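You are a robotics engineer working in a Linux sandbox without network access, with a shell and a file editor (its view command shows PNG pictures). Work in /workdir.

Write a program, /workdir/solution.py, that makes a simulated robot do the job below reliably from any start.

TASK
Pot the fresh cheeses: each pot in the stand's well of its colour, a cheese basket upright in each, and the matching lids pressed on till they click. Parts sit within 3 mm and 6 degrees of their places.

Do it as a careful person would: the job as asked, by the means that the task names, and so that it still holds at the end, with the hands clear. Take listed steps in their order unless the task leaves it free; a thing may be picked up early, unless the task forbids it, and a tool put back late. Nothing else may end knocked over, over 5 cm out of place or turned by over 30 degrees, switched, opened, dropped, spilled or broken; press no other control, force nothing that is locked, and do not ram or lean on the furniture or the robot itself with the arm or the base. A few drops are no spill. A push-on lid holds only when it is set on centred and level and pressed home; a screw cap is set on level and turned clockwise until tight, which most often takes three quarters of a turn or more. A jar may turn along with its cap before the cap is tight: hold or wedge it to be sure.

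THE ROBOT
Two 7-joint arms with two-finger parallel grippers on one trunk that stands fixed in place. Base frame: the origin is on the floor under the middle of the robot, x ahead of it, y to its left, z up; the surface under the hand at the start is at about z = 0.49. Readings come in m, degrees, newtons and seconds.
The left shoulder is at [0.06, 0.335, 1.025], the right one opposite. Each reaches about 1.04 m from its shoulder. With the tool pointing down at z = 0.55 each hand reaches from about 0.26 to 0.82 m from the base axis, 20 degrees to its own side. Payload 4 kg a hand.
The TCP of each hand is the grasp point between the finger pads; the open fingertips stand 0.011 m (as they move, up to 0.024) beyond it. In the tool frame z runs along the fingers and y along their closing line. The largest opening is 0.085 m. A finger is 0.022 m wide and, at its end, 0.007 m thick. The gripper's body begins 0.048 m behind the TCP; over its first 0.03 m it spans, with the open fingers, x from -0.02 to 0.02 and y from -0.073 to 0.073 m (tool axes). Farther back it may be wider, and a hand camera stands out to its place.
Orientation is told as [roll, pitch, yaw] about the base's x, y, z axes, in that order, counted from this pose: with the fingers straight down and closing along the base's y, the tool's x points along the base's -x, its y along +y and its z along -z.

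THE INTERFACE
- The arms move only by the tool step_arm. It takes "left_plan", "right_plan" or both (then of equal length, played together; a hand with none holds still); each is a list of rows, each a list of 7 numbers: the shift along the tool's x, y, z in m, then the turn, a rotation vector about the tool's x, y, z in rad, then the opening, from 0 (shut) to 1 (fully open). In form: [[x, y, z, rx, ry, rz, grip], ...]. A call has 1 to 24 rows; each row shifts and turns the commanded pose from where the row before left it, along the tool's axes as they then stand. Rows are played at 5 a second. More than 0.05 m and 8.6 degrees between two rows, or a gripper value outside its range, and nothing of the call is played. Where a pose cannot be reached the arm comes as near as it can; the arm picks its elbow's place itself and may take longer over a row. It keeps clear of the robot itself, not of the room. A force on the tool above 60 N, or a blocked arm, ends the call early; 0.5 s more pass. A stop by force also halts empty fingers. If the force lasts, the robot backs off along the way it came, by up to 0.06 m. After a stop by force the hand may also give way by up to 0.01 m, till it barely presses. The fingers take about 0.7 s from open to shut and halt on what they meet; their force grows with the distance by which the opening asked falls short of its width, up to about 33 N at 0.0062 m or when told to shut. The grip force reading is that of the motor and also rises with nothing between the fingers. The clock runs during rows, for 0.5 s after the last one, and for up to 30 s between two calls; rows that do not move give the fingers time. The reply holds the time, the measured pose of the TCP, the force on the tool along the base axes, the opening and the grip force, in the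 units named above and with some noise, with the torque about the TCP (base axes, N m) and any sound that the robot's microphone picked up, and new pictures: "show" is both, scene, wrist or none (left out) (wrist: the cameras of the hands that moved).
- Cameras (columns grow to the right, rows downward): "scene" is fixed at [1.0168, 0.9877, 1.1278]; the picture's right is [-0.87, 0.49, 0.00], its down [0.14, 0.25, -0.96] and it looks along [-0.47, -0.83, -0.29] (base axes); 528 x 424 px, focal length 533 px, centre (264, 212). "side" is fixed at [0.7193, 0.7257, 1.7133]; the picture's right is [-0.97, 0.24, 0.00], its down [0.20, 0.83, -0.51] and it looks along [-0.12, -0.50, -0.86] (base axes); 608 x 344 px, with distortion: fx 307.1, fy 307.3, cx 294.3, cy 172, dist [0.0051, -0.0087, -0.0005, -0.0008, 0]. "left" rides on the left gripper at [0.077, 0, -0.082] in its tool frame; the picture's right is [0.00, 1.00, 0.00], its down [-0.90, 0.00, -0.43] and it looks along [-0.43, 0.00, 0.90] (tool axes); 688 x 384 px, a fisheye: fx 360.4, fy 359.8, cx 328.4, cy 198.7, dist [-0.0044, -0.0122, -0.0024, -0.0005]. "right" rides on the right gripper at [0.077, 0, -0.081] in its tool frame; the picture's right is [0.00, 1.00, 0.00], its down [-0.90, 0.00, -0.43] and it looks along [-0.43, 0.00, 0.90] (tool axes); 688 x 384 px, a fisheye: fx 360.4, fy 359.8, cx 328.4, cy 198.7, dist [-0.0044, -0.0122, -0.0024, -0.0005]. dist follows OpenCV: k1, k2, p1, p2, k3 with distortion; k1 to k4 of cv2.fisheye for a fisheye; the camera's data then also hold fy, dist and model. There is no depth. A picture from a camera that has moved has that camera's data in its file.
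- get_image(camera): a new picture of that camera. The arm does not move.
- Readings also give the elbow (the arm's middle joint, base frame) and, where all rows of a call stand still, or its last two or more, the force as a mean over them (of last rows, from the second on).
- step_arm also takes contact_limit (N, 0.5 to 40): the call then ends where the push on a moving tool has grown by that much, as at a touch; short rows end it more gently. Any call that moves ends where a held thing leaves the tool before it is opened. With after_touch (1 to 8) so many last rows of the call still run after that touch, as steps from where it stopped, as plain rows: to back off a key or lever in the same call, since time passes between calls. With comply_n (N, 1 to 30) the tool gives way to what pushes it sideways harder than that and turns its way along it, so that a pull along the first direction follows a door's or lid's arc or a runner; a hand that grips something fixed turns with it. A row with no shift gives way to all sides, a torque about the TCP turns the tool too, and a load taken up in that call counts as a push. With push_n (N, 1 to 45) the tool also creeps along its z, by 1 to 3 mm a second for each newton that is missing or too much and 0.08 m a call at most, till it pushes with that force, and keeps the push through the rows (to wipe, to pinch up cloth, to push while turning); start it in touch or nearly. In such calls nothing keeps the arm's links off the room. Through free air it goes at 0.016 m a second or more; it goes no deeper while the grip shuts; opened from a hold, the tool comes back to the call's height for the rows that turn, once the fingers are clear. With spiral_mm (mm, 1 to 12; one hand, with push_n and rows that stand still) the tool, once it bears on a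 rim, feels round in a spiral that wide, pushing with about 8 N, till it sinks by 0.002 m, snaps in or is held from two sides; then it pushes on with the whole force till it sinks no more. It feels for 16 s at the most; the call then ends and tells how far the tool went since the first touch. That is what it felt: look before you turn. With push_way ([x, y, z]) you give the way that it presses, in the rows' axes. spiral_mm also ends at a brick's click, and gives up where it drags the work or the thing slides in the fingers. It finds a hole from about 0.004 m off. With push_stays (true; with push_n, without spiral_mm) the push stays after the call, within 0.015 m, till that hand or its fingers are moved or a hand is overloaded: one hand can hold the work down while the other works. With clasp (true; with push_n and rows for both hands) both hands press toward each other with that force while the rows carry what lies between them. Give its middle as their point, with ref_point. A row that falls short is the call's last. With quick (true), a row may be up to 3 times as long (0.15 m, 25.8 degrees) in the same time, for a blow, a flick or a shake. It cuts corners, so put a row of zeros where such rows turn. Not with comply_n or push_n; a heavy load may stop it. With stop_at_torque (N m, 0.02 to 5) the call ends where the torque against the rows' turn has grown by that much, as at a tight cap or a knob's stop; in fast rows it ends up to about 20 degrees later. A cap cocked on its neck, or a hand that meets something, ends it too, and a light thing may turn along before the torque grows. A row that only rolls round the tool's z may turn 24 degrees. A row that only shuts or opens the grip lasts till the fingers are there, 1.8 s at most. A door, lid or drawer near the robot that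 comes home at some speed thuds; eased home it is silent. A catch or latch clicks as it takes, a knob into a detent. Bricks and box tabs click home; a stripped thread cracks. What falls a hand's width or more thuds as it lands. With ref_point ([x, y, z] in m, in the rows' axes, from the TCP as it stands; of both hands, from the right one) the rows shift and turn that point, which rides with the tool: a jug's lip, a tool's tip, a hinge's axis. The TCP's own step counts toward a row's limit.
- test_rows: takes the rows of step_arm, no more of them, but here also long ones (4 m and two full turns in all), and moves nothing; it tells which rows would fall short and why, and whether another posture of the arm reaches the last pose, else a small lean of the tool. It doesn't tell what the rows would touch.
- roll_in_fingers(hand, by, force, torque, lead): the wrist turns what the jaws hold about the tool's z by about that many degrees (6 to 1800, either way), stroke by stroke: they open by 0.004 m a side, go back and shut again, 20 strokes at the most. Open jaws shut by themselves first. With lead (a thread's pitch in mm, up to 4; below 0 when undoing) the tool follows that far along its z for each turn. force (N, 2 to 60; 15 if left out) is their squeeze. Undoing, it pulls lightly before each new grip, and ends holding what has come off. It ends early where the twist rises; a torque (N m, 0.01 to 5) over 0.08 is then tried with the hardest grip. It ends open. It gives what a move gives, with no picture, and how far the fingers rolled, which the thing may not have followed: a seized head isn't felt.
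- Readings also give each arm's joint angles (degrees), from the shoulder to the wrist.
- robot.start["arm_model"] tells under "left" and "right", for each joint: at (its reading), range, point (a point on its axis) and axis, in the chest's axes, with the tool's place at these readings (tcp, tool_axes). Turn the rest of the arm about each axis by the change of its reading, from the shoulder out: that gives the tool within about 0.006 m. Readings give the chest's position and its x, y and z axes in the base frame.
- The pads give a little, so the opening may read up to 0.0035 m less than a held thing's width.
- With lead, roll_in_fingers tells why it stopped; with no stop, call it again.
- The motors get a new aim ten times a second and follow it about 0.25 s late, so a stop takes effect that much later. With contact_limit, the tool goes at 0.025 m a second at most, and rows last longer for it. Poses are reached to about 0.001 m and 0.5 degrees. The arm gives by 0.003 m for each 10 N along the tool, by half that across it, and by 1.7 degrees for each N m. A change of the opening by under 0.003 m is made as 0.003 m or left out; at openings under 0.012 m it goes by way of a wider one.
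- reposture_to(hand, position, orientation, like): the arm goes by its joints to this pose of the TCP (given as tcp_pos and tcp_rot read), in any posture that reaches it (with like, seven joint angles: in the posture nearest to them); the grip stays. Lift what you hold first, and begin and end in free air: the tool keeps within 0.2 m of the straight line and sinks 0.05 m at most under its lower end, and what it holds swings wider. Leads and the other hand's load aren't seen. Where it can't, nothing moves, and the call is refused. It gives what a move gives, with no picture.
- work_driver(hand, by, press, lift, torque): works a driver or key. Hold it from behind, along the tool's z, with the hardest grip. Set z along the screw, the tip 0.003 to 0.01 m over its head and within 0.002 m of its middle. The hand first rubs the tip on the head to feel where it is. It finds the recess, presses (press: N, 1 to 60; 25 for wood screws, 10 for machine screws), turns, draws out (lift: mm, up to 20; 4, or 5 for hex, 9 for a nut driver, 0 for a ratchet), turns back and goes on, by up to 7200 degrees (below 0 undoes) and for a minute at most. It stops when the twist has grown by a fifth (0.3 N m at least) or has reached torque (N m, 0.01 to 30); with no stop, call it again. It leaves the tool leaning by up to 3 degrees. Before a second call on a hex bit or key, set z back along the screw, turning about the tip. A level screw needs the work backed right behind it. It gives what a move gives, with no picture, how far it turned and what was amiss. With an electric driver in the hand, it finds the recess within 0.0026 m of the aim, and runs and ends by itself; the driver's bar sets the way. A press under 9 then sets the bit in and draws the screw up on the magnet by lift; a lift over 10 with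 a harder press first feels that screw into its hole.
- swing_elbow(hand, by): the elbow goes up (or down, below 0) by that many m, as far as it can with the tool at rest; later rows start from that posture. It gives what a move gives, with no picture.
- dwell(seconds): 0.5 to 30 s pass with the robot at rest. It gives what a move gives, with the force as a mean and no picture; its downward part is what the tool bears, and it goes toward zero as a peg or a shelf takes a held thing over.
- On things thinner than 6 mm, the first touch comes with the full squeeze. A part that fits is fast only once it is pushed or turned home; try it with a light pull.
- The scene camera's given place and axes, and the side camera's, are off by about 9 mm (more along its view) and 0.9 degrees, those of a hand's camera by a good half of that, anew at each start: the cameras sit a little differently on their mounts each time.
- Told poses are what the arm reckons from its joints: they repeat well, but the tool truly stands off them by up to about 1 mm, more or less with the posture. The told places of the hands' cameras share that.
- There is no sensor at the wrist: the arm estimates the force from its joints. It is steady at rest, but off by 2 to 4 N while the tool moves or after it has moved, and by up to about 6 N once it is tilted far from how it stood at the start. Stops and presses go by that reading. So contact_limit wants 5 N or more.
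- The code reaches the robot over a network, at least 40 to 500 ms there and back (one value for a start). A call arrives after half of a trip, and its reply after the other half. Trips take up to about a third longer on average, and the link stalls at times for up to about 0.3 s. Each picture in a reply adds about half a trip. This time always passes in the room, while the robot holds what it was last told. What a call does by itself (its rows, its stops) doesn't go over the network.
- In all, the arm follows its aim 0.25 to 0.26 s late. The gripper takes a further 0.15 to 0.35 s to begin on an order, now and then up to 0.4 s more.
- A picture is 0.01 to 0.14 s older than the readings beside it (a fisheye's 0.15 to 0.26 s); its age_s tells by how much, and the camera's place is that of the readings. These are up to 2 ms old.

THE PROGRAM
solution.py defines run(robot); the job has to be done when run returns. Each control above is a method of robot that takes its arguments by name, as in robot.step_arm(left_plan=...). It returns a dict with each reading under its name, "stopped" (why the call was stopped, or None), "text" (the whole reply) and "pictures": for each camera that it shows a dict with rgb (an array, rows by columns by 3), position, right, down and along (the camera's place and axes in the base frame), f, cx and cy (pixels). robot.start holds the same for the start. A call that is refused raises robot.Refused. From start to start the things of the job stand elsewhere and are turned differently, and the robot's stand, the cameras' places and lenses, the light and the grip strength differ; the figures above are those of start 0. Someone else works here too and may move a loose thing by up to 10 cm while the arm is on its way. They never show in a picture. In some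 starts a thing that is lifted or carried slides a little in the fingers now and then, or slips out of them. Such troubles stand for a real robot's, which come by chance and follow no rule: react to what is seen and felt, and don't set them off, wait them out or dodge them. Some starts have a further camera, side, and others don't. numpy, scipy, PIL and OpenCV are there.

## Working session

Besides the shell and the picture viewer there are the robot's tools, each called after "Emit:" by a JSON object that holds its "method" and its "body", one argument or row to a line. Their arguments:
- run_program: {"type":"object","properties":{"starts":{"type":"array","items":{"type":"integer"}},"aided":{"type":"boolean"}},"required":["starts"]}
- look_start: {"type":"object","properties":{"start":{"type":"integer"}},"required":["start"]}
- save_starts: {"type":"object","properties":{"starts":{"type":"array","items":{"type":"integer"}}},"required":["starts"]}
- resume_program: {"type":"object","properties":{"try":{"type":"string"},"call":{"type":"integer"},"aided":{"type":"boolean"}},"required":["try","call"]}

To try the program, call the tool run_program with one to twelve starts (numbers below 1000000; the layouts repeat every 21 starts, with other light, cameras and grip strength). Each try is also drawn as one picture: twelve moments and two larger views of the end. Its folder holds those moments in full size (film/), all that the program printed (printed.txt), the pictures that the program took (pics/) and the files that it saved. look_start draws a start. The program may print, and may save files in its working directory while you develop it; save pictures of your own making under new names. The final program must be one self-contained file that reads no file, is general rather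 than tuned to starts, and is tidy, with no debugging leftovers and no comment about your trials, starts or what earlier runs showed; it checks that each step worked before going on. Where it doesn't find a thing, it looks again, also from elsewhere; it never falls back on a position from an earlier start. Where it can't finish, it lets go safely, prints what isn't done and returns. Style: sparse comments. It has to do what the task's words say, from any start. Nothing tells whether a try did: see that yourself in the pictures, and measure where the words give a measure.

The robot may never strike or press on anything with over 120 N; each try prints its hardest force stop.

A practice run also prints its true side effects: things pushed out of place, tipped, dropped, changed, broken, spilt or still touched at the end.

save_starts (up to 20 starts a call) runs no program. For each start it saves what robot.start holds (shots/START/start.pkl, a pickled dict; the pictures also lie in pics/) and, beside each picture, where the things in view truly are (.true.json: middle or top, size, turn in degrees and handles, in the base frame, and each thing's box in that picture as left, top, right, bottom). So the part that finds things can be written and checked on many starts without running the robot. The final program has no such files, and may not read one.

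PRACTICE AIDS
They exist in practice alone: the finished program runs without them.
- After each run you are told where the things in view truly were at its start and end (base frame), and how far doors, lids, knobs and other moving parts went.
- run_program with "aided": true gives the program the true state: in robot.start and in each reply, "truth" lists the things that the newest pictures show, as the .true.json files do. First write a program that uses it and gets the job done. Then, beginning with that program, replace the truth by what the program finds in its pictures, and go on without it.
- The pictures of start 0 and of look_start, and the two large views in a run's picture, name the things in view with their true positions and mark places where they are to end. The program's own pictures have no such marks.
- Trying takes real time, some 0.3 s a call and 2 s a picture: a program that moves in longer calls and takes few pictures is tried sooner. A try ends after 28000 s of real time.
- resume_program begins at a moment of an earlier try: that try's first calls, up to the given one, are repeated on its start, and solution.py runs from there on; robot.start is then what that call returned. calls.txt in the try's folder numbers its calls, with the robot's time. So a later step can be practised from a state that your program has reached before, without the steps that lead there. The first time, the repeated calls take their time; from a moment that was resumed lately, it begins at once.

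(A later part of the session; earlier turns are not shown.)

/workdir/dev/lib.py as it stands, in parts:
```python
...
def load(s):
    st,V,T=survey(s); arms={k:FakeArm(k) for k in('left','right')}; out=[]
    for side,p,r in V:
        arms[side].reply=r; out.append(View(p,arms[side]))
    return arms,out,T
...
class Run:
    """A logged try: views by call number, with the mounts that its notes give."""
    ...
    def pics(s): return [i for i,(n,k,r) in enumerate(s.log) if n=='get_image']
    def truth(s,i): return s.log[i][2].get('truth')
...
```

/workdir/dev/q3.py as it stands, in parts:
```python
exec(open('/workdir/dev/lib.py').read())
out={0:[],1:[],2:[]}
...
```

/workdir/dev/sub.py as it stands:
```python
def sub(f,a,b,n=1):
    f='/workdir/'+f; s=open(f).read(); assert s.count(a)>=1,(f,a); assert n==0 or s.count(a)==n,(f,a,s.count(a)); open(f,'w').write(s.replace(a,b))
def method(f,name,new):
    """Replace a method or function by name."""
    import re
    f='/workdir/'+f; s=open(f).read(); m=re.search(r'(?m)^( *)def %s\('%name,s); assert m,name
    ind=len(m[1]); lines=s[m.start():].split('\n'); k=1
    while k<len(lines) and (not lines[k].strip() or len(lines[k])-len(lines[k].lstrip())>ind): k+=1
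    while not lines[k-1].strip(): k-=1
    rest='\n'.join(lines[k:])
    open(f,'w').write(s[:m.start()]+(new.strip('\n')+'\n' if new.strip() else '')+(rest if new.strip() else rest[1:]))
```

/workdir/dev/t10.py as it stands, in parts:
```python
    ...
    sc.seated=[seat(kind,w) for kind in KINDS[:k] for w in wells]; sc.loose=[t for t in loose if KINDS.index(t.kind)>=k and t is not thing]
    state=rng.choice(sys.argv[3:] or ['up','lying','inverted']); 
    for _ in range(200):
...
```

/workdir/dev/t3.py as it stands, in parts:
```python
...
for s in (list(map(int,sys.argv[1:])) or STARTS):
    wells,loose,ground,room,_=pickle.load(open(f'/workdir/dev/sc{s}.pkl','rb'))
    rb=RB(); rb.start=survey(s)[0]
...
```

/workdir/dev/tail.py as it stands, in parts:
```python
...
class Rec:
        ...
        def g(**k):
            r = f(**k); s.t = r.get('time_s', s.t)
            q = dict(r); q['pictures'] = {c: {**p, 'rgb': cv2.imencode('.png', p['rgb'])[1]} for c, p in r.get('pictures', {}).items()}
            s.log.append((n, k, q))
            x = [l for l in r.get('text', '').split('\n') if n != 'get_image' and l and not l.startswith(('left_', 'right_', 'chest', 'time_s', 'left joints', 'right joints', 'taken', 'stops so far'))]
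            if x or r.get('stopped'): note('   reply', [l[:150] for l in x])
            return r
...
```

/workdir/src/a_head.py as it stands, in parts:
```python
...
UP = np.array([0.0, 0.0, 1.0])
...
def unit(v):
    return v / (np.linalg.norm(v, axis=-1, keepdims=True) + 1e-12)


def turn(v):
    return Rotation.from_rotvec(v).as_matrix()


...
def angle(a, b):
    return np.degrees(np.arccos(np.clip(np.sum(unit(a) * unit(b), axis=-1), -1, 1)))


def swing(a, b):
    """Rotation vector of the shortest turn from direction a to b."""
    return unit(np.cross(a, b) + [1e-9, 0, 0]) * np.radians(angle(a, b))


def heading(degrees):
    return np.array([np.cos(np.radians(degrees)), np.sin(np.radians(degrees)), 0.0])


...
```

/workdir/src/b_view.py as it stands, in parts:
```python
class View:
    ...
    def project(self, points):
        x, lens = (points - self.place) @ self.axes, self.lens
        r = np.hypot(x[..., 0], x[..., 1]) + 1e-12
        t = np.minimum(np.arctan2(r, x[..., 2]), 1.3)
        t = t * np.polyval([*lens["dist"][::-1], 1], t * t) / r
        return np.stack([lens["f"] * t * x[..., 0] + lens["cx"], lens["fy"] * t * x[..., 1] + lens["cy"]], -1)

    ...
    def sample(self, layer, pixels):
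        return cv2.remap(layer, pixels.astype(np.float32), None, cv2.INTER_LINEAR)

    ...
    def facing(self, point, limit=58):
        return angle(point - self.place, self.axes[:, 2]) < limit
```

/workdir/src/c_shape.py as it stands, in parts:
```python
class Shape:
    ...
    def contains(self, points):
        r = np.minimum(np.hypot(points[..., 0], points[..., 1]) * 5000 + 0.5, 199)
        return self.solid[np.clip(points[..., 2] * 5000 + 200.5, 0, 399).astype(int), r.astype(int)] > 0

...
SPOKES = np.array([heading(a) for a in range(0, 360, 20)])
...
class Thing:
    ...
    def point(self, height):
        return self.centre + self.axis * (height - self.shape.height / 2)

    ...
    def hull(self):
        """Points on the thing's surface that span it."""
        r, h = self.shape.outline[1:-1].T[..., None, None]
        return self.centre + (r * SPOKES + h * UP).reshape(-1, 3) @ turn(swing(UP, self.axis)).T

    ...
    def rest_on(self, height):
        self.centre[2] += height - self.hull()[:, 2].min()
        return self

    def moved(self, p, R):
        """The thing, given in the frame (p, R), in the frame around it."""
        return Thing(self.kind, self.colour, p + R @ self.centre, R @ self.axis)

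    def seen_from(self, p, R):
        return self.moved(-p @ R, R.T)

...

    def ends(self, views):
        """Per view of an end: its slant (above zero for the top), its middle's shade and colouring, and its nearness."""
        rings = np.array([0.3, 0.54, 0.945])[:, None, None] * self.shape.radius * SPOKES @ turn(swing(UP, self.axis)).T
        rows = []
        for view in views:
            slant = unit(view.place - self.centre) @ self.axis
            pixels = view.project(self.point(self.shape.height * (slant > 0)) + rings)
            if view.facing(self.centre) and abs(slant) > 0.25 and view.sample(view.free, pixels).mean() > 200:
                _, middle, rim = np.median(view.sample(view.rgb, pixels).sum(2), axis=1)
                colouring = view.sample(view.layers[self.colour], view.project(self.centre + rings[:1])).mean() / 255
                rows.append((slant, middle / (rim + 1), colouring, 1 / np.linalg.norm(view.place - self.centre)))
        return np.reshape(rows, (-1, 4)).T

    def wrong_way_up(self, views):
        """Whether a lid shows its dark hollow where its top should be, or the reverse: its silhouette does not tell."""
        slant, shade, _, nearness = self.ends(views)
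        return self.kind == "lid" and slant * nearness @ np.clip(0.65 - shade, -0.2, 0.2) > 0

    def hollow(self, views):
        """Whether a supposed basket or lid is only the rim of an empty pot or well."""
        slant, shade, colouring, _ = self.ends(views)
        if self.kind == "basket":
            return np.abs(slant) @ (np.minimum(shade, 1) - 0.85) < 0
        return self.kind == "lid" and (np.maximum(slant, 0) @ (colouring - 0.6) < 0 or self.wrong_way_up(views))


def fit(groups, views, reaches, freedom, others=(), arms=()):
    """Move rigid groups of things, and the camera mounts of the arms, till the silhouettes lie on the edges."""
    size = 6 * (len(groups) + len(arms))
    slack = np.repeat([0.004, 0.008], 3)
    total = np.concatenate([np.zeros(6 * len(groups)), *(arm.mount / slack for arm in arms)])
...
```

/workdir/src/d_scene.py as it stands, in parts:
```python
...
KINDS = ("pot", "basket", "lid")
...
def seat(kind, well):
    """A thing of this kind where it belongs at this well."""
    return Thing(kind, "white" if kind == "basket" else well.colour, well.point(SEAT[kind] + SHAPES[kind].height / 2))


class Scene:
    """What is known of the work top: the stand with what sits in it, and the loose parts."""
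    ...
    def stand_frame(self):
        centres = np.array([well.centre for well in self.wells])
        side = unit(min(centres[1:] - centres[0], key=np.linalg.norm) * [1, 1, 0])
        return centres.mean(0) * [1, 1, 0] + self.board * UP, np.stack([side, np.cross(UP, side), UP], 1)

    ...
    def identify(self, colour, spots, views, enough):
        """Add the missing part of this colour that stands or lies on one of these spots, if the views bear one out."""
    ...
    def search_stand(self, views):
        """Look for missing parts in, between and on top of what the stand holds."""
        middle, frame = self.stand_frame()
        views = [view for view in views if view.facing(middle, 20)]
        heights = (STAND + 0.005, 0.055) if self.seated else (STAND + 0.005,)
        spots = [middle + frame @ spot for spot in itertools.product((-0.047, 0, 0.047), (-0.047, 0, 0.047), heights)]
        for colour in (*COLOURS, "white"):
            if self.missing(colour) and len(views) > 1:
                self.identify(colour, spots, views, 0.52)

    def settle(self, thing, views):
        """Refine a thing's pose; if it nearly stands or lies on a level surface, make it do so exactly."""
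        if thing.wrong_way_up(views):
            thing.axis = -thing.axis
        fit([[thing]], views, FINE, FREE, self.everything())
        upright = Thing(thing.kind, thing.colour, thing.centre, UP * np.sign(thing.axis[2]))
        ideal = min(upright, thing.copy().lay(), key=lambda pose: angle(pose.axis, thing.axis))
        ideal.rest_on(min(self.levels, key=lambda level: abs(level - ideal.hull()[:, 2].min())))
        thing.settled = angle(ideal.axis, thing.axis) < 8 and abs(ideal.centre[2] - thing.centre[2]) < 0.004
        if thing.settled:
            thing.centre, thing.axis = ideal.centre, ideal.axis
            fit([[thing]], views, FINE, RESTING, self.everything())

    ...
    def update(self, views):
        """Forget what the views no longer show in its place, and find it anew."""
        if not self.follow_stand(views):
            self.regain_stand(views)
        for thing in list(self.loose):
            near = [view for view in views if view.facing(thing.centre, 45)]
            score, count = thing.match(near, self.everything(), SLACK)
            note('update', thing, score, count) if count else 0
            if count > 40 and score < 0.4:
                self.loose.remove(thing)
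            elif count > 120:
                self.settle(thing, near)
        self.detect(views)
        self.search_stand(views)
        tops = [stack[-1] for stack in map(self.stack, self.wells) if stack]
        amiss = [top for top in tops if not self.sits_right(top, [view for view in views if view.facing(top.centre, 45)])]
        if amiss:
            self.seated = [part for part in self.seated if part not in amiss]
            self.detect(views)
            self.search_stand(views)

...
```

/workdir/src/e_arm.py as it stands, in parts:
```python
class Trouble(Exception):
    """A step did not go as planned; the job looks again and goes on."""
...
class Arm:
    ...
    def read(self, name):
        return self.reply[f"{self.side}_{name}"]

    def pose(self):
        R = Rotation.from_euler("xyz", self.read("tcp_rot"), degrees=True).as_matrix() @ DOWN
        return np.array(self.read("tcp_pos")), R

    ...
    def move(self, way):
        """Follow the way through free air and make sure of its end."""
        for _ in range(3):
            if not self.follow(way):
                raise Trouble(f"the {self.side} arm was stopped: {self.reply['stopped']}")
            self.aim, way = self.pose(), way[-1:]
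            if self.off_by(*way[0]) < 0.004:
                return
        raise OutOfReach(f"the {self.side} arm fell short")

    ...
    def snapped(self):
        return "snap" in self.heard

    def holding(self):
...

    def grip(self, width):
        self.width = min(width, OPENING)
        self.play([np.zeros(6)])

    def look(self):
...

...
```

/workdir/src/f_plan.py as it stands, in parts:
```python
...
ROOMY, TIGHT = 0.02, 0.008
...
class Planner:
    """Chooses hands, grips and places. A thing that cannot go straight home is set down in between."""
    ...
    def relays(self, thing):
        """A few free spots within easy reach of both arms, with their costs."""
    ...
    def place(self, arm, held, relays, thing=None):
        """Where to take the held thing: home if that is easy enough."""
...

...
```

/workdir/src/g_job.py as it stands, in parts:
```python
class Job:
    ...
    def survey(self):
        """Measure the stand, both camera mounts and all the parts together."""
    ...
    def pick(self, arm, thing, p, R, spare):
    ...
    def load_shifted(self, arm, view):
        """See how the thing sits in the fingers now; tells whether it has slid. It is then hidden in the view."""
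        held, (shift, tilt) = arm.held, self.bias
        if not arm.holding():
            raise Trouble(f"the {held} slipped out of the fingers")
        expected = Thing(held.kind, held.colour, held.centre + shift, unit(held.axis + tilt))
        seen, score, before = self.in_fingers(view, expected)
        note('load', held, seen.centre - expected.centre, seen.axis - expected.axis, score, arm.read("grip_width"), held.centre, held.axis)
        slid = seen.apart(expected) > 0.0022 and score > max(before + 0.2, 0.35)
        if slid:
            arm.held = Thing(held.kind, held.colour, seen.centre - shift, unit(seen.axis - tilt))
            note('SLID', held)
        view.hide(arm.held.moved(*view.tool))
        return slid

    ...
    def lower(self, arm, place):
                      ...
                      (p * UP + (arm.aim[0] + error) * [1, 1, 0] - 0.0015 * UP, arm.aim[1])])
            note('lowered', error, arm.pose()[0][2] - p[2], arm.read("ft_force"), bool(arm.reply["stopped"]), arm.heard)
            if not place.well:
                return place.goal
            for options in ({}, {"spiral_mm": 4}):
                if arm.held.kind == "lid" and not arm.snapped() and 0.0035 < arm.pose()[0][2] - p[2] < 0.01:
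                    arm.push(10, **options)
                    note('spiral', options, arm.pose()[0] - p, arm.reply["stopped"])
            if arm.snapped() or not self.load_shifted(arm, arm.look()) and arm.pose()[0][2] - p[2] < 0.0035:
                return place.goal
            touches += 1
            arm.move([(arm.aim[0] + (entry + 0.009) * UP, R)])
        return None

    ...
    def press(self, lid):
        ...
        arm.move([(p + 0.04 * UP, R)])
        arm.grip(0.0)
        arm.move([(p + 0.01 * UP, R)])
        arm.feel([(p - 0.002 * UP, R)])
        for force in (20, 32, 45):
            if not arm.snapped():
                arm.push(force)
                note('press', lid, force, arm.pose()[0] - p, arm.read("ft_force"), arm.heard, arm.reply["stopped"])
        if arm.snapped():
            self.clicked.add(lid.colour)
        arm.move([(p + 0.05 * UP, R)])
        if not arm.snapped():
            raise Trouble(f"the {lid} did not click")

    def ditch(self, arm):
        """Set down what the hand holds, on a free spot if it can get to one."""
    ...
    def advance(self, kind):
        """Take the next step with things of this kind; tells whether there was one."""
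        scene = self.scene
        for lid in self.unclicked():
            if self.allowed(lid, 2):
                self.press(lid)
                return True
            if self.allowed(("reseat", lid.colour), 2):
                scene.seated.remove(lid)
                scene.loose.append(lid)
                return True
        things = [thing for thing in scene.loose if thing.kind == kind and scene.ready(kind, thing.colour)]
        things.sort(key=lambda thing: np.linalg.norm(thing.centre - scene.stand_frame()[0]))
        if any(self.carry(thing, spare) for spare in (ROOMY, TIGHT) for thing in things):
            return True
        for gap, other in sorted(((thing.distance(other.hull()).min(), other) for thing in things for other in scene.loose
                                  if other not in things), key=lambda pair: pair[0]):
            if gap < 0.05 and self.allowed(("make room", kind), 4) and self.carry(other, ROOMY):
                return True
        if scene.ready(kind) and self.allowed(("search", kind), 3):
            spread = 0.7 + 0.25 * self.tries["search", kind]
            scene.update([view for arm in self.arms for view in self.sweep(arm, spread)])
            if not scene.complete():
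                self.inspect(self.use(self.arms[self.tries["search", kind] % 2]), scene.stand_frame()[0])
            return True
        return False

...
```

```bash
cd /workdir && python3 - <<'EOF'
exec(open('dev/sub.py').read())
method('src/c_shape.py','ends','''
    def ends(self, views):
        """The views that show an end, each with its slant (above zero for the top) and the brightness on two rings."""
        rings = np.array([0.54, 0.945])[:, None, None] * self.shape.radius * SPOKES @ turn(swing(UP, self.axis)).T
        for view in views:
            slant = unit(view.place - self.centre) @ self.axis
            pixels = view.project(self.point(self.shape.height * (slant > 0)) + rings)
            if view.facing(self.centre) and abs(slant) > 0.25 and view.sample(view.free, pixels).mean() > 200:
                yield view, slant, view.sample(view.rgb, pixels).sum(2) + 1
''')
method('src/c_shape.py','wrong_way_up','''
    def wrong_way_up(self, views):
        """Whether a lid shows its dark hollow where its top should be, or the reverse: its silhouette does not tell."""
        votes = (slant * np.clip(0.65 - np.median(inner) / np.median(outer), -0.2, 0.2) / np.linalg.norm(view.place - self.centre)
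                 for view, slant, (inner, outer) in self.ends(views))
        return self.kind == "lid" and sum(votes) > 0
''')
method('src/c_shape.py','hollow','''
    def hollow(self, views):
        """Whether a supposed basket or lid is only the rim of an empty pot or well."""
        votes = 0
        for view, slant, rings in self.ends(views):
            if self.kind == "basket" and abs(self.axis[2]) > 0.8:
                votes += abs(slant) * (0.7 - np.percentile(rings[0], 15) / np.percentile(rings, 90))
            elif self.kind == "lid" and slant > 0:
                middle = view.project(self.centre + 0.009 * SPOKES[None])
                votes += slant * (0.6 - view.sample(view.layers[self.colour], middle).mean() / 255)
        return votes > 0 or self.wrong_way_up(views)
''')
sub('src/d_scene.py',"self.identify(colour, spots, views, 0.52)","self.identify(colour, spots, views, 0.58)")
sub('src/d_scene.py',"near = [view for view in views if view.facing(thing.centre, 45)]\n            score, count = thing.match","near = [view for view in views if view.facing(thing.centre, 35)]\n            score, count = thing.match")
sub('src/e_arm.py','''            self.aim, way = self.pose(), way[-1:]
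''','''            self.check_load()
            self.aim, way = self.pose(), way[-1:]
''')
sub('src/e_arm.py','''    def grip(self''','''    def check_load(self):
        if self.held and not self.holding():
            raise Trouble(f"the {self.held} slipped out of the fingers")

    def grip(self''')
sub('src/g_job.py','''        if not arm.holding():
            raise Trouble(f"the {held} slipped out of the fingers")
''','''        arm.check_load()
''')
sub('src/g_job.py','''            if arm.snapped() or not self.load_shifted(arm, arm.look()) and arm.pose()[0][2] - p[2] < 0.0035:
                return place.goal
''','''            if arm.snapped():
                return place.goal
            self.load_shifted(arm, arm.look())
            now = arm.held.moved(*arm.pose())
            if now.centre[2] - middle[2] < 0.0035 and np.linalg.norm(now.centre - middle) < 0.006 and angle(now.axis, UP) < 8:
                return place.goal
''')
sub('src/g_job.py','''            spread = 0.7 + 0.25 * self.tries["search", kind]
''','''            scene.loose = [thing for thing in scene.loose if thing not in things]
            spread = 0.7 + 0.25 * self.tries["search", kind]
''')
EOF
cat > dev/q9.py <<'EOF'
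exec(open('/workdir/dev/lib.py').read())
out=[]
for name in ('010_start260','010_start264','010_start272'):
    r=Run(name)
    for i in r.pics()[14::2]:
        T=[t for t in r.truth(i) or [] if t['name']=='cheese basket' and t.get('tilt',0)>172 and t['centre'][2]<.816]
        for t in T[:1]:
            v=r.view(i); b=Thing('basket','white',t['centre'],-UP)
            out+=[(abs(s),np.percentile(g[0],15)/np.percentile(g,90)) for _,s,g in b.ends([v])]
        if len(out)>60: break
print(len(out),np.percentile(np.array(out)[:,1],[0,5,25,50,95]))
EOF
python3 dev/q9.py
cat > dev/t15.py <<'EOF'
"""Offline: a thing has landed on the stand; can the planner bring it home?"""
exec(open('/workdir/dev/lib.py').read())
import time
class RB: pass
rng=np.random.default_rng(int(sys.argv[1])); stat=collections.defaultdict(list); t00=time.time()
def gap(t,sc):
    S=np.vstack([t.centre+(t.hull()-t.centre)*k for k in(1,)]); n=len(SPOKES); H=t.hull().reshape(-1,n,3); S=np.concatenate([np.linspace(a,b,6).reshape(-1,3) for a,b in zip(H[:-1],H[1:])])
    for o in sc.wells+sc.seated:
        if o.shape.contains((S-o.centre)).any(): return False
    return S[:,2].min()>sc.board+STAND-1e-4
while time.time()-t00<float(sys.argv[2]):
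    s=rng.choice([100,101,102,103,104,105,108,109,110,111,115,116])
    wells,loose,ground,room,_=pickle.load(open(f'/workdir/dev/sc{s}.pkl','rb'))
    rb=RB(); rb.start=survey(s)[0]; arms=[Arm(rb,'left'),Arm(rb,'right')]
    sc=Scene(wells); sc.ground=ground; sc.room=room
    for a in arms: a.floor=sc.board+0.11
    loose=[Thing(t.kind,t.colour,t.centre,t.axis) for t in loose]
    thing=loose[rng.integers(len(loose))]; k=KINDS.index(thing.kind)
    done=[w for w in wells if w.colour!=thing.colour and rng.random()<.5][:3]
    sc.seated=[seat(kind,w) for kind in KINDS[:k] for w in wells]+[seat(thing.kind,w) for w in done]; sc.loose=[t for t in loose if KINDS.index(t.kind)>k]
    state=rng.choice(sys.argv[3:] or ['up','lying','inverted','pot']); mid,F=sc.stand_frame()
    if state=='pot':
        if thing.kind=='lid': continue
        w=[w for w in wells if w not in done][0]; t=seat(thing.kind,w); t.colour=thing.colour; t.axis=-UP
        if t.kind=='pot': t.centre[2]+=0.008
    else:
      for _ in range(300):
        c=mid+F@np.append(rng.uniform(-.016,.016,2),0); ax={'up':UP,'inverted':-UP,'lying':F@heading(rng.choice([0,90,180,270])+rng.normal(0,12))}[state]
        t=Thing(thing.kind,thing.colour,c,unit(ax+rng.normal(0,.1,3))).rest_on(sc.board+STAND)
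        for _ in range(8):
            if gap(t,sc): break
            t.centre[2]+=.002
        else: continue
        break
      else: continue
    sc.loose.append(t); pl=Planner(sc,arms); t0=t; steps=0; ok=False; tt=time.time()
    while steps<7:
        plan=pl.pick(t,ROOMY) or pl.pick(t,TIGHT)
        if not plan: break
        arm,p,R=plan; held=t.seen_from(p,R); sc.loose.remove(t); place=pl.place(arm,held,pl.relays(None)); steps+=1
        if place.well: ok=True; break
        t=place.goal; sc.loose.append(t)
    stat[t0.kind,state].append(steps if ok else -1-steps)
for k,v in sorted(stat.items()): print(*k,dict(collections.Counter(v)))
EOF
python3 dev/t15.py 1 200
```

```text
16 [0.884 0.914 0.979 0.984 0.992]
basket inverted {-1: 12, 3: 15, 2: 1}
basket lying {-1: 16, 2: 1, 3: 8}
basket pot {-1: 21}
basket up {1: 25, -1: 1}
lid inverted {-1: 36}
lid lying {-1: 23, 2: 2}
lid up {-1: 17, 1: 6}
pot inverted {3: 12, 2: 13, -1: 1}
pot lying {-1: 14, 2: 9, 1: 2, 3: 4}
pot pot {3: 25, 2: 8}
pot up {1: 28}
```

```bash
cd /workdir && ls && wc -l src/*.py && cat dev/build.py && cat src/a_head.py src/b_view.py
```

```text
dev
pics
runs
shots
solution.py
src
start0
v
   68 src/a_head.py
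   76 src/b_view.py
  230 src/c_shape.py
  320 src/d_scene.py
  189 src/e_arm.py
  151 src/f_plan.py
  365 src/g_job.py
 1399 total
import glob,sys,re
src=''.join(open(f).read() for f in sorted(glob.glob('/workdir/src/*.py')))
if 'final' in sys.argv: src=re.sub(r'(?m)^ *note\(.*\n','',src)
else: src+=open('/workdir/dev/tail.py').read()+''.join(open(f'/workdir/dev/x_{a}.py').read() for a in sys.argv[1:])
compile(src,'solution.py','exec'); open('/workdir/solution.py','w').write(src); print(len(src.splitlines()),'lines')
"""Pot the fresh cheeses: pots into their wells, a basket into each, the lids pressed on."""
import collections
import contextlib
import itertools

import cv2
import numpy as np
from scipy.spatial.transform import Rotation

UP = np.array([0.0, 0.0, 1.0])
DOWN = np.diag([-1.0, 1.0, -1.0])
OPENING = 0.085
LENS = np.array([0.077, 0.0, -0.082])
GAZE = np.array([-0.43, 0.0, 0.903])
COLOURS = ("blue", "red", "yellow", "green")


def unit(v):
    return v / (np.linalg.norm(v, axis=-1, keepdims=True) + 1e-12)


def turn(v):
    return Rotation.from_rotvec(v).as_matrix()


def rotvec(R):
    return Rotation.from_matrix(R).as_rotvec()


def angle(a, b):
    return np.degrees(np.arccos(np.clip(np.sum(unit(a) * unit(b), axis=-1), -1, 1)))


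def swing(a, b):
    """Rotation vector of the shortest turn from direction a to b."""
    return unit(np.cross(a, b) + [1e-9, 0, 0]) * np.radians(angle(a, b))


def heading(degrees):
    return np.array([np.cos(np.radians(degrees)), np.sin(np.radians(degrees)), 0.0])


def attitude(lean, twist):
    return turn(lean) @ turn(twist * UP) @ DOWN


def lean_twist(R):
    lean = swing(-UP, R[:, 2])
    flat = turn(-lean) @ R @ DOWN
    return lean, np.arctan2(flat[1, 0], flat[0, 0])


def ramp(x, zero, one):
    return np.clip((x - zero) / (one - zero), 0, 1)


def fingertip(width):
    """How far the fingertips stand beyond the TCP at this opening."""
    return 0.011 + 0.0571 * (np.sqrt(1 - (width / 0.1142 - 0.103) ** 2) - 0.767)


def finger_boxes(width):
    """Corners of the pads, knuckles and links of both fingers, in the tool frame."""
    tip, y = fingertip(width), width / 2
    boxes = [((-0.011, 0.011), (y, y + 0.008), (tip - 0.038, tip)),
             ((-0.014, 0.014), (y, y + 0.017), (tip - 0.05, tip - 0.03)),
             ((-0.02, 0.02), (y - 0.004, y + 0.032), (-0.09, tip - 0.04))]
    return [np.array(list(itertools.product(*box))) * [1, side, 1] for box in boxes for side in (1, -1)]


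class View:
    """A hand camera's picture, sorted into colours, with the pose that it was taken from."""

    def __init__(self, picture, arm):
        self.arm, self.tool = arm, arm.pose()
        self.lens = {key: picture[key] for key in ("f", "fy", "cx", "cy", "dist")}
        self.told = np.array(picture["position"]), np.stack([picture[k] for k in ("right", "down", "along")], 1)
        self.rgb = np.asarray(picture["rgb"])
        self.width = arm.read("grip_width")
        self.settle()
        self.sort()

    def settle(self):
        place, axes = self.told
        self.place, self.axes = place + axes @ self.arm.mount[:3], axes @ turn(self.arm.mount[3:])
        self.free = self.unhidden()

    def project(self, points):
        x, lens = (points - self.place) @ self.axes, self.lens
        r = np.hypot(x[..., 0], x[..., 1]) + 1e-12
        t = np.minimum(np.arctan2(r, x[..., 2]), 1.3)
        t = t * np.polyval([*lens["dist"][::-1], 1], t * t) / r
        return np.stack([lens["f"] * t * x[..., 0] + lens["cx"], lens["fy"] * t * x[..., 1] + lens["cy"]], -1)

    def rays(self, pixels):
        lens = self.lens
        x = (np.asarray(pixels) - [lens["cx"], lens["cy"]]) / [lens["f"], lens["fy"]]
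        t = r = np.linalg.norm(x, axis=-1, keepdims=True)
        for _ in range(5):
            t = r / np.polyval([*lens["dist"][::-1], 1], np.minimum(t * t, 1.7))
        return np.concatenate([unit(x) * np.sin(t), np.cos(t)], -1) @ self.axes.T

    def sample(self, layer, pixels):
        return cv2.remap(layer, pixels.astype(np.float32), None, cv2.INTER_LINEAR)

    def unhidden(self):
        """Where the picture shows the room: not the fingers, and not the fisheye's dark corners."""
        mask = np.zeros(self.rgb.shape[:2], np.uint8)
        cv2.circle(mask, (round(self.lens["cx"]), round(self.lens["cy"])), round(self.lens["f"] * 0.98), 255, -1)
        p, R = self.tool
        for box in finger_boxes(self.width):
            self.cover(mask, p + np.linspace(box[:, None], box[None], 5).reshape(-1, 3) @ R.T)
        return cv2.erode(mask, np.ones((7, 7), np.uint8), borderValue=0)

    def sort(self):
        soft = cv2.GaussianBlur(self.rgb, (0, 0), 0.8).astype(np.float32) / 255
        top = soft.max(2)
        slate = (self.free > 0) & (top > 0.14) & (top < 0.52) & (soft.min(2) > 0.65 * top)
        if slate.mean() > 0.08:
            self.arm.grey = np.median(soft[slate], 0)
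        gain = np.float32([0.97, 1.0, 1.05]) * self.arm.grey[1] / self.arm.grey
        hue, sat, val = cv2.split(cv2.cvtColor(soft * gain, cv2.COLOR_RGB2HSV))
        hue, light = (hue + 60) % 360 - 60, val / self.arm.grey[1]
        lit, bright, clipped = ramp(val, 0.08, 0.16), ramp(light, 1.4, 1.8), ramp(top, 0.93, 0.99)
        layers = {"red": ramp(hue, -35, -25) * ramp(hue - 8 * sat, 19, 13) * ramp(sat, 0.27, 0.4) * lit,
                  "yellow": ramp(hue, 34, 38) * ramp(hue, 68, 60) * ramp(sat - 0.13 * clipped, 0.27, 0.4) * ramp(light, 0.9, 1.3),
                  "green": ramp(hue - 14 * bright, 46, 58) * ramp(hue, 175, 160) * ramp(sat + 0.08 * ramp(hue, 70, 95), 0.2, 0.3) * lit,
                  "blue": ramp(hue, 190, 200) * ramp(hue, 245, 230) * ramp(sat, 0.25, 0.4) * lit,
                  "white": ramp(sat, 0.27, 0.15) * bright,
                  "board": ramp(sat, 0.35, 0.25) * (1 - bright),
                  "wood": ramp(hue, 15, 22) * ramp(hue - 20 * clipped, 42, 36) * ramp(sat, 0.14, 0.22) * ramp(sat, 0.75, 0.65)}
        self.layers = {name: np.uint8(255 * layer) for name, layer in layers.items()}

    def cover(self, mask, points, margin=0):
        """Blank out the convex outline of these points."""
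        outline = cv2.convexHull(np.int32(self.project(points)))
        cv2.fillConvexPoly(mask, outline, 0)
        cv2.polylines(mask, [outline], True, 0, 2 * margin + 1)

    def hide(self, thing):
        self.cover(self.free, thing.hull(), 6)

    def facing(self, point, limit=58):
        return angle(point - self.place, self.axes[:, 2]) < limit
```

```bash
cd /workdir && cat src/c_shape.py
```

```text
class Shape:
    """A solid of revolution, given by its outline (radius, height) in mm, with its middle as the origin."""

    def __init__(self, outline, mouth=(0, 0), legible=0.0):
        outline = np.array(outline, float) / 1000
        self.radius, self.height = outline.max(0)
        self.outline = outline - [0, self.height / 2]
        self.mouth, self.legible = np.array(mouth) / 1000 - [0, self.height / 2], legible
        self.normals = unit(np.diff(outline, axis=0)[:, ::-1] * [1, -1])
        self.solid = np.zeros((400, 200), np.uint8)
        cv2.fillPoly(self.solid, [np.int32(np.round(self.outline * 5000 + [0, 200]))], 1)

    def contains(self, points):
        r = np.minimum(np.hypot(points[..., 0], points[..., 1]) * 5000 + 0.5, 199)
        return self.solid[np.clip(points[..., 2] * 5000 + 200.5, 0, 399).astype(int), r.astype(int)] > 0

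    def contour(self, eye):
        """Points of the silhouette and of the mouth seen from the eye, the way out at each, and which are the mouth's."""
        (r, h), (nr, nh) = self.outline.T, self.normals.T
        bearing, off = np.arctan2(eye[1], eye[0]), np.hypot(eye[0], eye[1])
        phi = np.linspace(0, 2 * np.pi, 48, endpoint=False)
        rest = nh * (eye[2] - h[:-1]) - nr * r[:-1]
        facing = nr[:, None] * off * np.cos(phi) + rest[:, None] > 0
        corner, at = np.nonzero(facing[:-1] != facing[1:])
        spots = [np.column_stack([self.outline[corner + 1], phi[at], self.normals[corner] + self.normals[corner + 1],
                                  np.ones(len(at))])]
        for i in np.nonzero(np.abs(rest) < np.abs(nr) * off)[0]:
            count = round(np.linalg.norm(self.outline[i + 1] - self.outline[i]) / 0.003)
            limb = np.arccos(-rest[i] / (nr[i] * off))
            spots += [[[*self.outline[i] + (self.outline[i + 1] - self.outline[i]) * (k + 0.5) / count, side, *self.normals[i], 0]]
                      for k in range(count) for side in (limb, -limb)]
        outer = sum(map(len, spots))
        if np.linalg.norm(eye) < self.legible and eye[2] > self.height / 2 + 0.17 * off:
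            spots.append([[*self.mouth, a, -1, 0, 1] for a in phi])
        r, h, phi, nr, nh, rim = np.concatenate(spots).T[..., None]
        radial = np.hstack([np.cos(phi + bearing), np.sin(phi + bearing), 0 * phi])
        points, normal, circular = r * radial + h * UP, nr * radial + nh * UP, np.cross(UP, radial)
        ray = unit(points - eye)
        out = unit(np.cross(np.where(rim > 0, circular, np.cross(normal, circular)), ray))
        out *= np.sign(np.sum(out * normal, 1, keepdims=True))
        beside = (points + 0.0005 * out)[:, None] + ray[:, None] * np.linspace(-0.07, 0.07, 71)[:, None]
        mouth = np.arange(len(points)) >= outer
        keep = ~self.contains(beside).any(1) | mouth
        if self is SHAPES["pot"] and eye[2] > self.height / 2 + 0.05 * off:
            # The pot's glaze is too thin at its lip to give an edge.
            top = points + ray * (self.height / 2 - points[:, 2:]) / ray[:, 2:]
            keep &= mouth | (np.hypot(top[:, 0], top[:, 1]) > self.mouth[0] + 0.0055)
        return points[keep], out[keep], mouth[keep]


SHAPES = {
    "pot": Shape([(0, 0), (24, 0), (26.1, 2), (26.1, 39), (29, 41), (29, 42.5), (26.2, 44), (26.2, 49), (25.2, 50), (0, 50)],
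                 mouth=(22.2, 48.6), legible=1.0),
    "basket": Shape([(0, 0), (18.3, 0), (22.1, 6), (22.1, 58), (0, 58)], mouth=(20.2, 58), legible=0.17),
    "lid": Shape([(0, 0), (29.6, 0), (29.6, 21), (27.8, 23), (0, 23)], mouth=(23.3, 23), legible=0.14),
    "well": Shape([(30, 0), (34.7, 0), (34.7, 13), (33.7, 14), (28.7, 14), (26.7, 11), (26.7, 0), (30, 0)]),
}
SPOKES = np.array([heading(a) for a in range(0, 360, 20)])
RESTING = np.diag([0.02, 0.02, 0, 0, 0, 0.4])
LEVEL = np.diag([0.02, 0.02, 0.02, 0, 0, 0.4])
FREE = np.diag([0.02, 0.02, 0.01, 0.25, 0.25, 0.25])


class Thing:
    def __init__(self, kind, colour, centre, axis=UP):
        self.kind, self.colour, self.shape = kind, colour, SHAPES[kind]
        self.centre, self.axis, self.settled = np.array(centre, float), np.array(axis, float), False

    def __str__(self):
        return self.kind if self.kind == "basket" else f"{self.colour} {self.kind}"

    def copy(self):
        return Thing(self.kind, self.colour, self.centre, self.axis)

    def point(self, height):
        return self.centre + self.axis * (height - self.shape.height / 2)

    def apart(self, other):
        """How far the foot or the top is from the other's."""
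        return max(np.linalg.norm(self.point(h) - other.point(h)) for h in (0, max(self.shape.height, 0.045)))

    def distance(self, points):
        """Signed distance from the cylinder that encloses the thing."""
        offset = points - self.centre
        along = offset @ self.axis
        across = np.sqrt(np.maximum(np.sum(offset * offset, -1) - along ** 2, 0)) - self.shape.radius
        along = np.abs(along) - self.shape.height / 2
        return np.hypot(np.maximum(across, 0), np.maximum(along, 0)) + np.minimum(np.maximum(across, along), 0)

    def hull(self):
        """Points on the thing's surface that span it."""
        r, h = self.shape.outline[1:-1].T[..., None, None]
        return self.centre + (r * SPOKES + h * UP).reshape(-1, 3) @ turn(swing(UP, self.axis)).T

    def lay(self):
        """Give the axis the slope that it has when the thing lies on its side."""
        self.axis = unit(unit(self.axis * [1, 1, 0]) + 0.074 * (self.kind == "pot") * UP)
        return self

    def rest_on(self, height):
        self.centre[2] += height - self.hull()[:, 2].min()
        return self

    def moved(self, p, R):
        """The thing, given in the frame (p, R), in the frame around it."""
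        return Thing(self.kind, self.colour, p + R @ self.centre, R @ self.axis)

    def seen_from(self, p, R):
        return self.moved(-p @ R, R.T)

    def contour(self, view, others=()):
        """The part of the silhouette that is neither hidden in this view nor before its own colour."""
        frame = turn(swing(UP, self.axis))
        points, out, mouth = self.shape.contour((view.place - self.centre) @ frame)
        points, out = self.centre + points @ frame.T, out @ frame.T
        shown = view.sample(view.free, view.project(points[None]))[0] == 255
        sight, front, alike = unit(view.place - self.centre), np.full(len(points), -np.inf), np.zeros(len(points), bool)
        for other in others:
            offset = other.centre - self.centre
            if other is not self and np.linalg.norm(np.cross(offset, sight)) < 0.075:
                reach = np.linspace(-0.04, 0.04, 21) + offset @ sight
                path = (points + 0.001 * out)[:, None] + unit(view.place - points)[:, None] * reach[:, None]
                hit = other.shape.contains((path - other.centre) @ turn(swing(UP, other.axis)))
                nearest = np.where(hit, reach, -np.inf).max(1)
                front, alike = np.maximum(front, nearest), np.where(nearest > front, other.colour == self.colour, alike)
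        shown &= (front < -0.003) & (mouth | ~alike)
        return points[shown], out[shown], mouth[shown]

    def edges(self, view, reach, others=()):
        """For each point of the silhouette: how far out the picture has its edge, and how surely."""
        points, out, mouth = self.contour(view, others)
        if len(points) < 8:
            return points[:0], out[:0], np.zeros(0), np.zeros(0)
        step = 0.6 * np.linalg.norm(view.place - self.centre) / view.lens["f"]
        count = int(reach / step) + 3
        offsets = np.arange(-count - 7, count + 8) * step
        middle, ahead = view.project(np.stack([points, points + out * 0.001]))
        pixels = middle[:, None] + (ahead - middle)[:, None] * offsets[:, None] / 0.001
        rgb = view.sample(view.rgb, pixels).astype(np.float32)
        member = view.sample(view.layers[self.colour], pixels).astype(np.float32) / 255
        change = (rgb[:, 8:-6] + rgb[:, 9:-5] - rgb[:, 6:-8] - rgb[:, 5:-9]) / 2
        # Inside the silhouette a lid shows a thin line, a pot or a basket a step down into its mouth.
        rise, fall = (rgb[:, 7:-7] - rgb[:, 4:-10]).sum(2), (rgb[:, 7:-7] - rgb[:, 10:-4]).sum(2)
        inner = (np.abs(rise + fall) - np.abs(rise - fall)) / 2 if self.kind == "lid" else -change.sum(2) / 1.7
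        slope = np.where(mouth[:, None], np.maximum(inner, 0), np.linalg.norm(change, axis=2))
        near = cv2.blur(member, (5, 1))
        inside, outside = np.maximum(near[:, 3:-11], 0.8 * mouth[:, None]), near[:, 11:-3] * ~mouth[:, None]
        clear = cv2.erode(view.sample(view.free, pixels), np.ones((1, 7), np.uint8))[:, 7:-7] == 255
        merit = slope / (slope + 25) * (0.1 + 0.9 * inside) * (1 - 0.9 * outside) * clear
        merit[:, 1:-1] *= (slope[:, 1:-1] >= slope[:, :-2]) & (slope[:, 1:-1] >= slope[:, 2:])
        best = 1 + np.argmax((merit / (1 + (offsets[7:-7] / reach) ** 2))[:, 1:-1], 1)
        rows = np.arange(len(points))
        before, peak, after = (slope[rows, best + k] for k in (-1, 0, 1))
        fine = np.clip((after - before) / (2 * (2 * peak - before - after) + 1e-6), -0.5, 0.5)
        return points, out, offsets[7 + best] + fine * step, merit[rows, best]

    def match(self, views, others=(), slack=0.0):
        """How well the views bear this pose out, from 0 to 1, and on how many points of the silhouette."""
        scores = [np.zeros(0)]
        for view in views:
            if view.facing(self.centre):
                tolerance = 0.0006 + slack + 0.002 * np.linalg.norm(self.centre - view.place)
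                _, _, gap, merit = self.edges(view, 0.002 + slack, others)
                scores.append(np.minimum(merit / 0.5, 1) * np.exp(-(gap / tolerance) ** 2))
        scores = np.concatenate(scores)
        return scores.sum() / (len(scores) + 3), len(scores)

    def ends(self, views):
        """The views that show an end, each with its slant (above zero for the top) and the brightness on two rings."""
        rings = np.array([0.54, 0.945])[:, None, None] * self.shape.radius * SPOKES @ turn(swing(UP, self.axis)).T
        for view in views:
            slant = unit(view.place - self.centre) @ self.axis
            pixels = view.project(self.point(self.shape.height * (slant > 0)) + rings)
            if view.facing(self.centre) and abs(slant) > 0.25 and view.sample(view.free, pixels).mean() > 200:
                yield view, slant, view.sample(view.rgb, pixels).sum(2) + 1

    def wrong_way_up(self, views):
        """Whether a lid shows its dark hollow where its top should be, or the reverse: its silhouette does not tell."""
        votes = (slant * np.clip(0.65 - np.median(inner) / np.median(outer), -0.2, 0.2) / np.linalg.norm(view.place - self.centre)
                 for view, slant, (inner, outer) in self.ends(views))
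        return self.kind == "lid" and sum(votes) > 0

    def hollow(self, views):
        """Whether a supposed basket or lid is only the rim of an empty pot or well."""
        votes = 0
        for view, slant, rings in self.ends(views):
            if self.kind == "basket" and abs(self.axis[2]) > 0.8:
                votes += abs(slant) * (0.7 - np.percentile(rings[0], 15) / np.percentile(rings, 90))
            elif self.kind == "lid" and slant > 0:
                middle = view.project(self.centre + 0.009 * SPOKES[None])
                votes += slant * (0.6 - view.sample(view.layers[self.colour], middle).mean() / 255)
        return votes > 0 or self.wrong_way_up(views)


def fit(groups, views, reaches, freedom, others=(), arms=()):
    """Move rigid groups of things, and the camera mounts of the arms, till the silhouettes lie on the edges."""
    size = 6 * (len(groups) + len(arms))
    slack = np.repeat([0.004, 0.008], 3)
    total = np.concatenate([np.zeros(6 * len(groups)), *(arm.mount / slack for arm in arms)])
    for reach in reaches:
        pivots = [np.mean([thing.centre for thing in group], 0) for group in groups]
        lines, gaps, weights = [np.zeros((0, size))], [np.zeros(0)], [np.zeros(0)]
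        for view, (i, group) in itertools.product(views, enumerate(groups)):
            for thing in group:
                if not view.facing(thing.centre):
                    continue
                points, out, gap, merit = thing.edges(view, reach, others)
                line = np.zeros((len(gap), size))
                line[:, 6 * i:6 * i + 6] = np.hstack([out, np.cross(points - pivots[i], out)]) @ freedom
                if view.arm in arms:
                    at = 6 * (len(groups) + arms.index(view.arm))
                    line[:, at:at + 6] = -np.hstack([out @ view.axes, np.cross(points - view.place, out) @ view.axes]) * slack
                noise = 0.0003 + 0.003 * np.linalg.norm(thing.centre - view.place) + 0.2 * reach
                lines.append(line), gaps.append(gap), weights.append(merit ** 2 / noise ** 2)
        lines, gaps, weights = map(np.concatenate, (lines, gaps, weights))
        step = np.zeros(size)
        for scale in (1.0, 0.5, 0.3, 0.3):
            weighted = lines.T * weights / (1 + ((gaps - lines @ step) / (scale * reach)) ** 2) ** 2
            step = np.linalg.solve(weighted @ lines + np.eye(size), weighted @ gaps - total)
        total += step
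        for group, pivot, move in zip(groups, pivots, step.reshape(-1, 6) @ freedom.T):
            for thing in group:
                thing.centre = pivot + move[:3] + turn(move[3:]) @ (thing.centre - pivot)
                thing.axis = turn(move[3:]) @ thing.axis
        for arm, mount in zip(arms, total.reshape(-1, 6)[len(groups):]):
            arm.mount = mount * slack
        for view in views if arms else ():
            view.settle()
```

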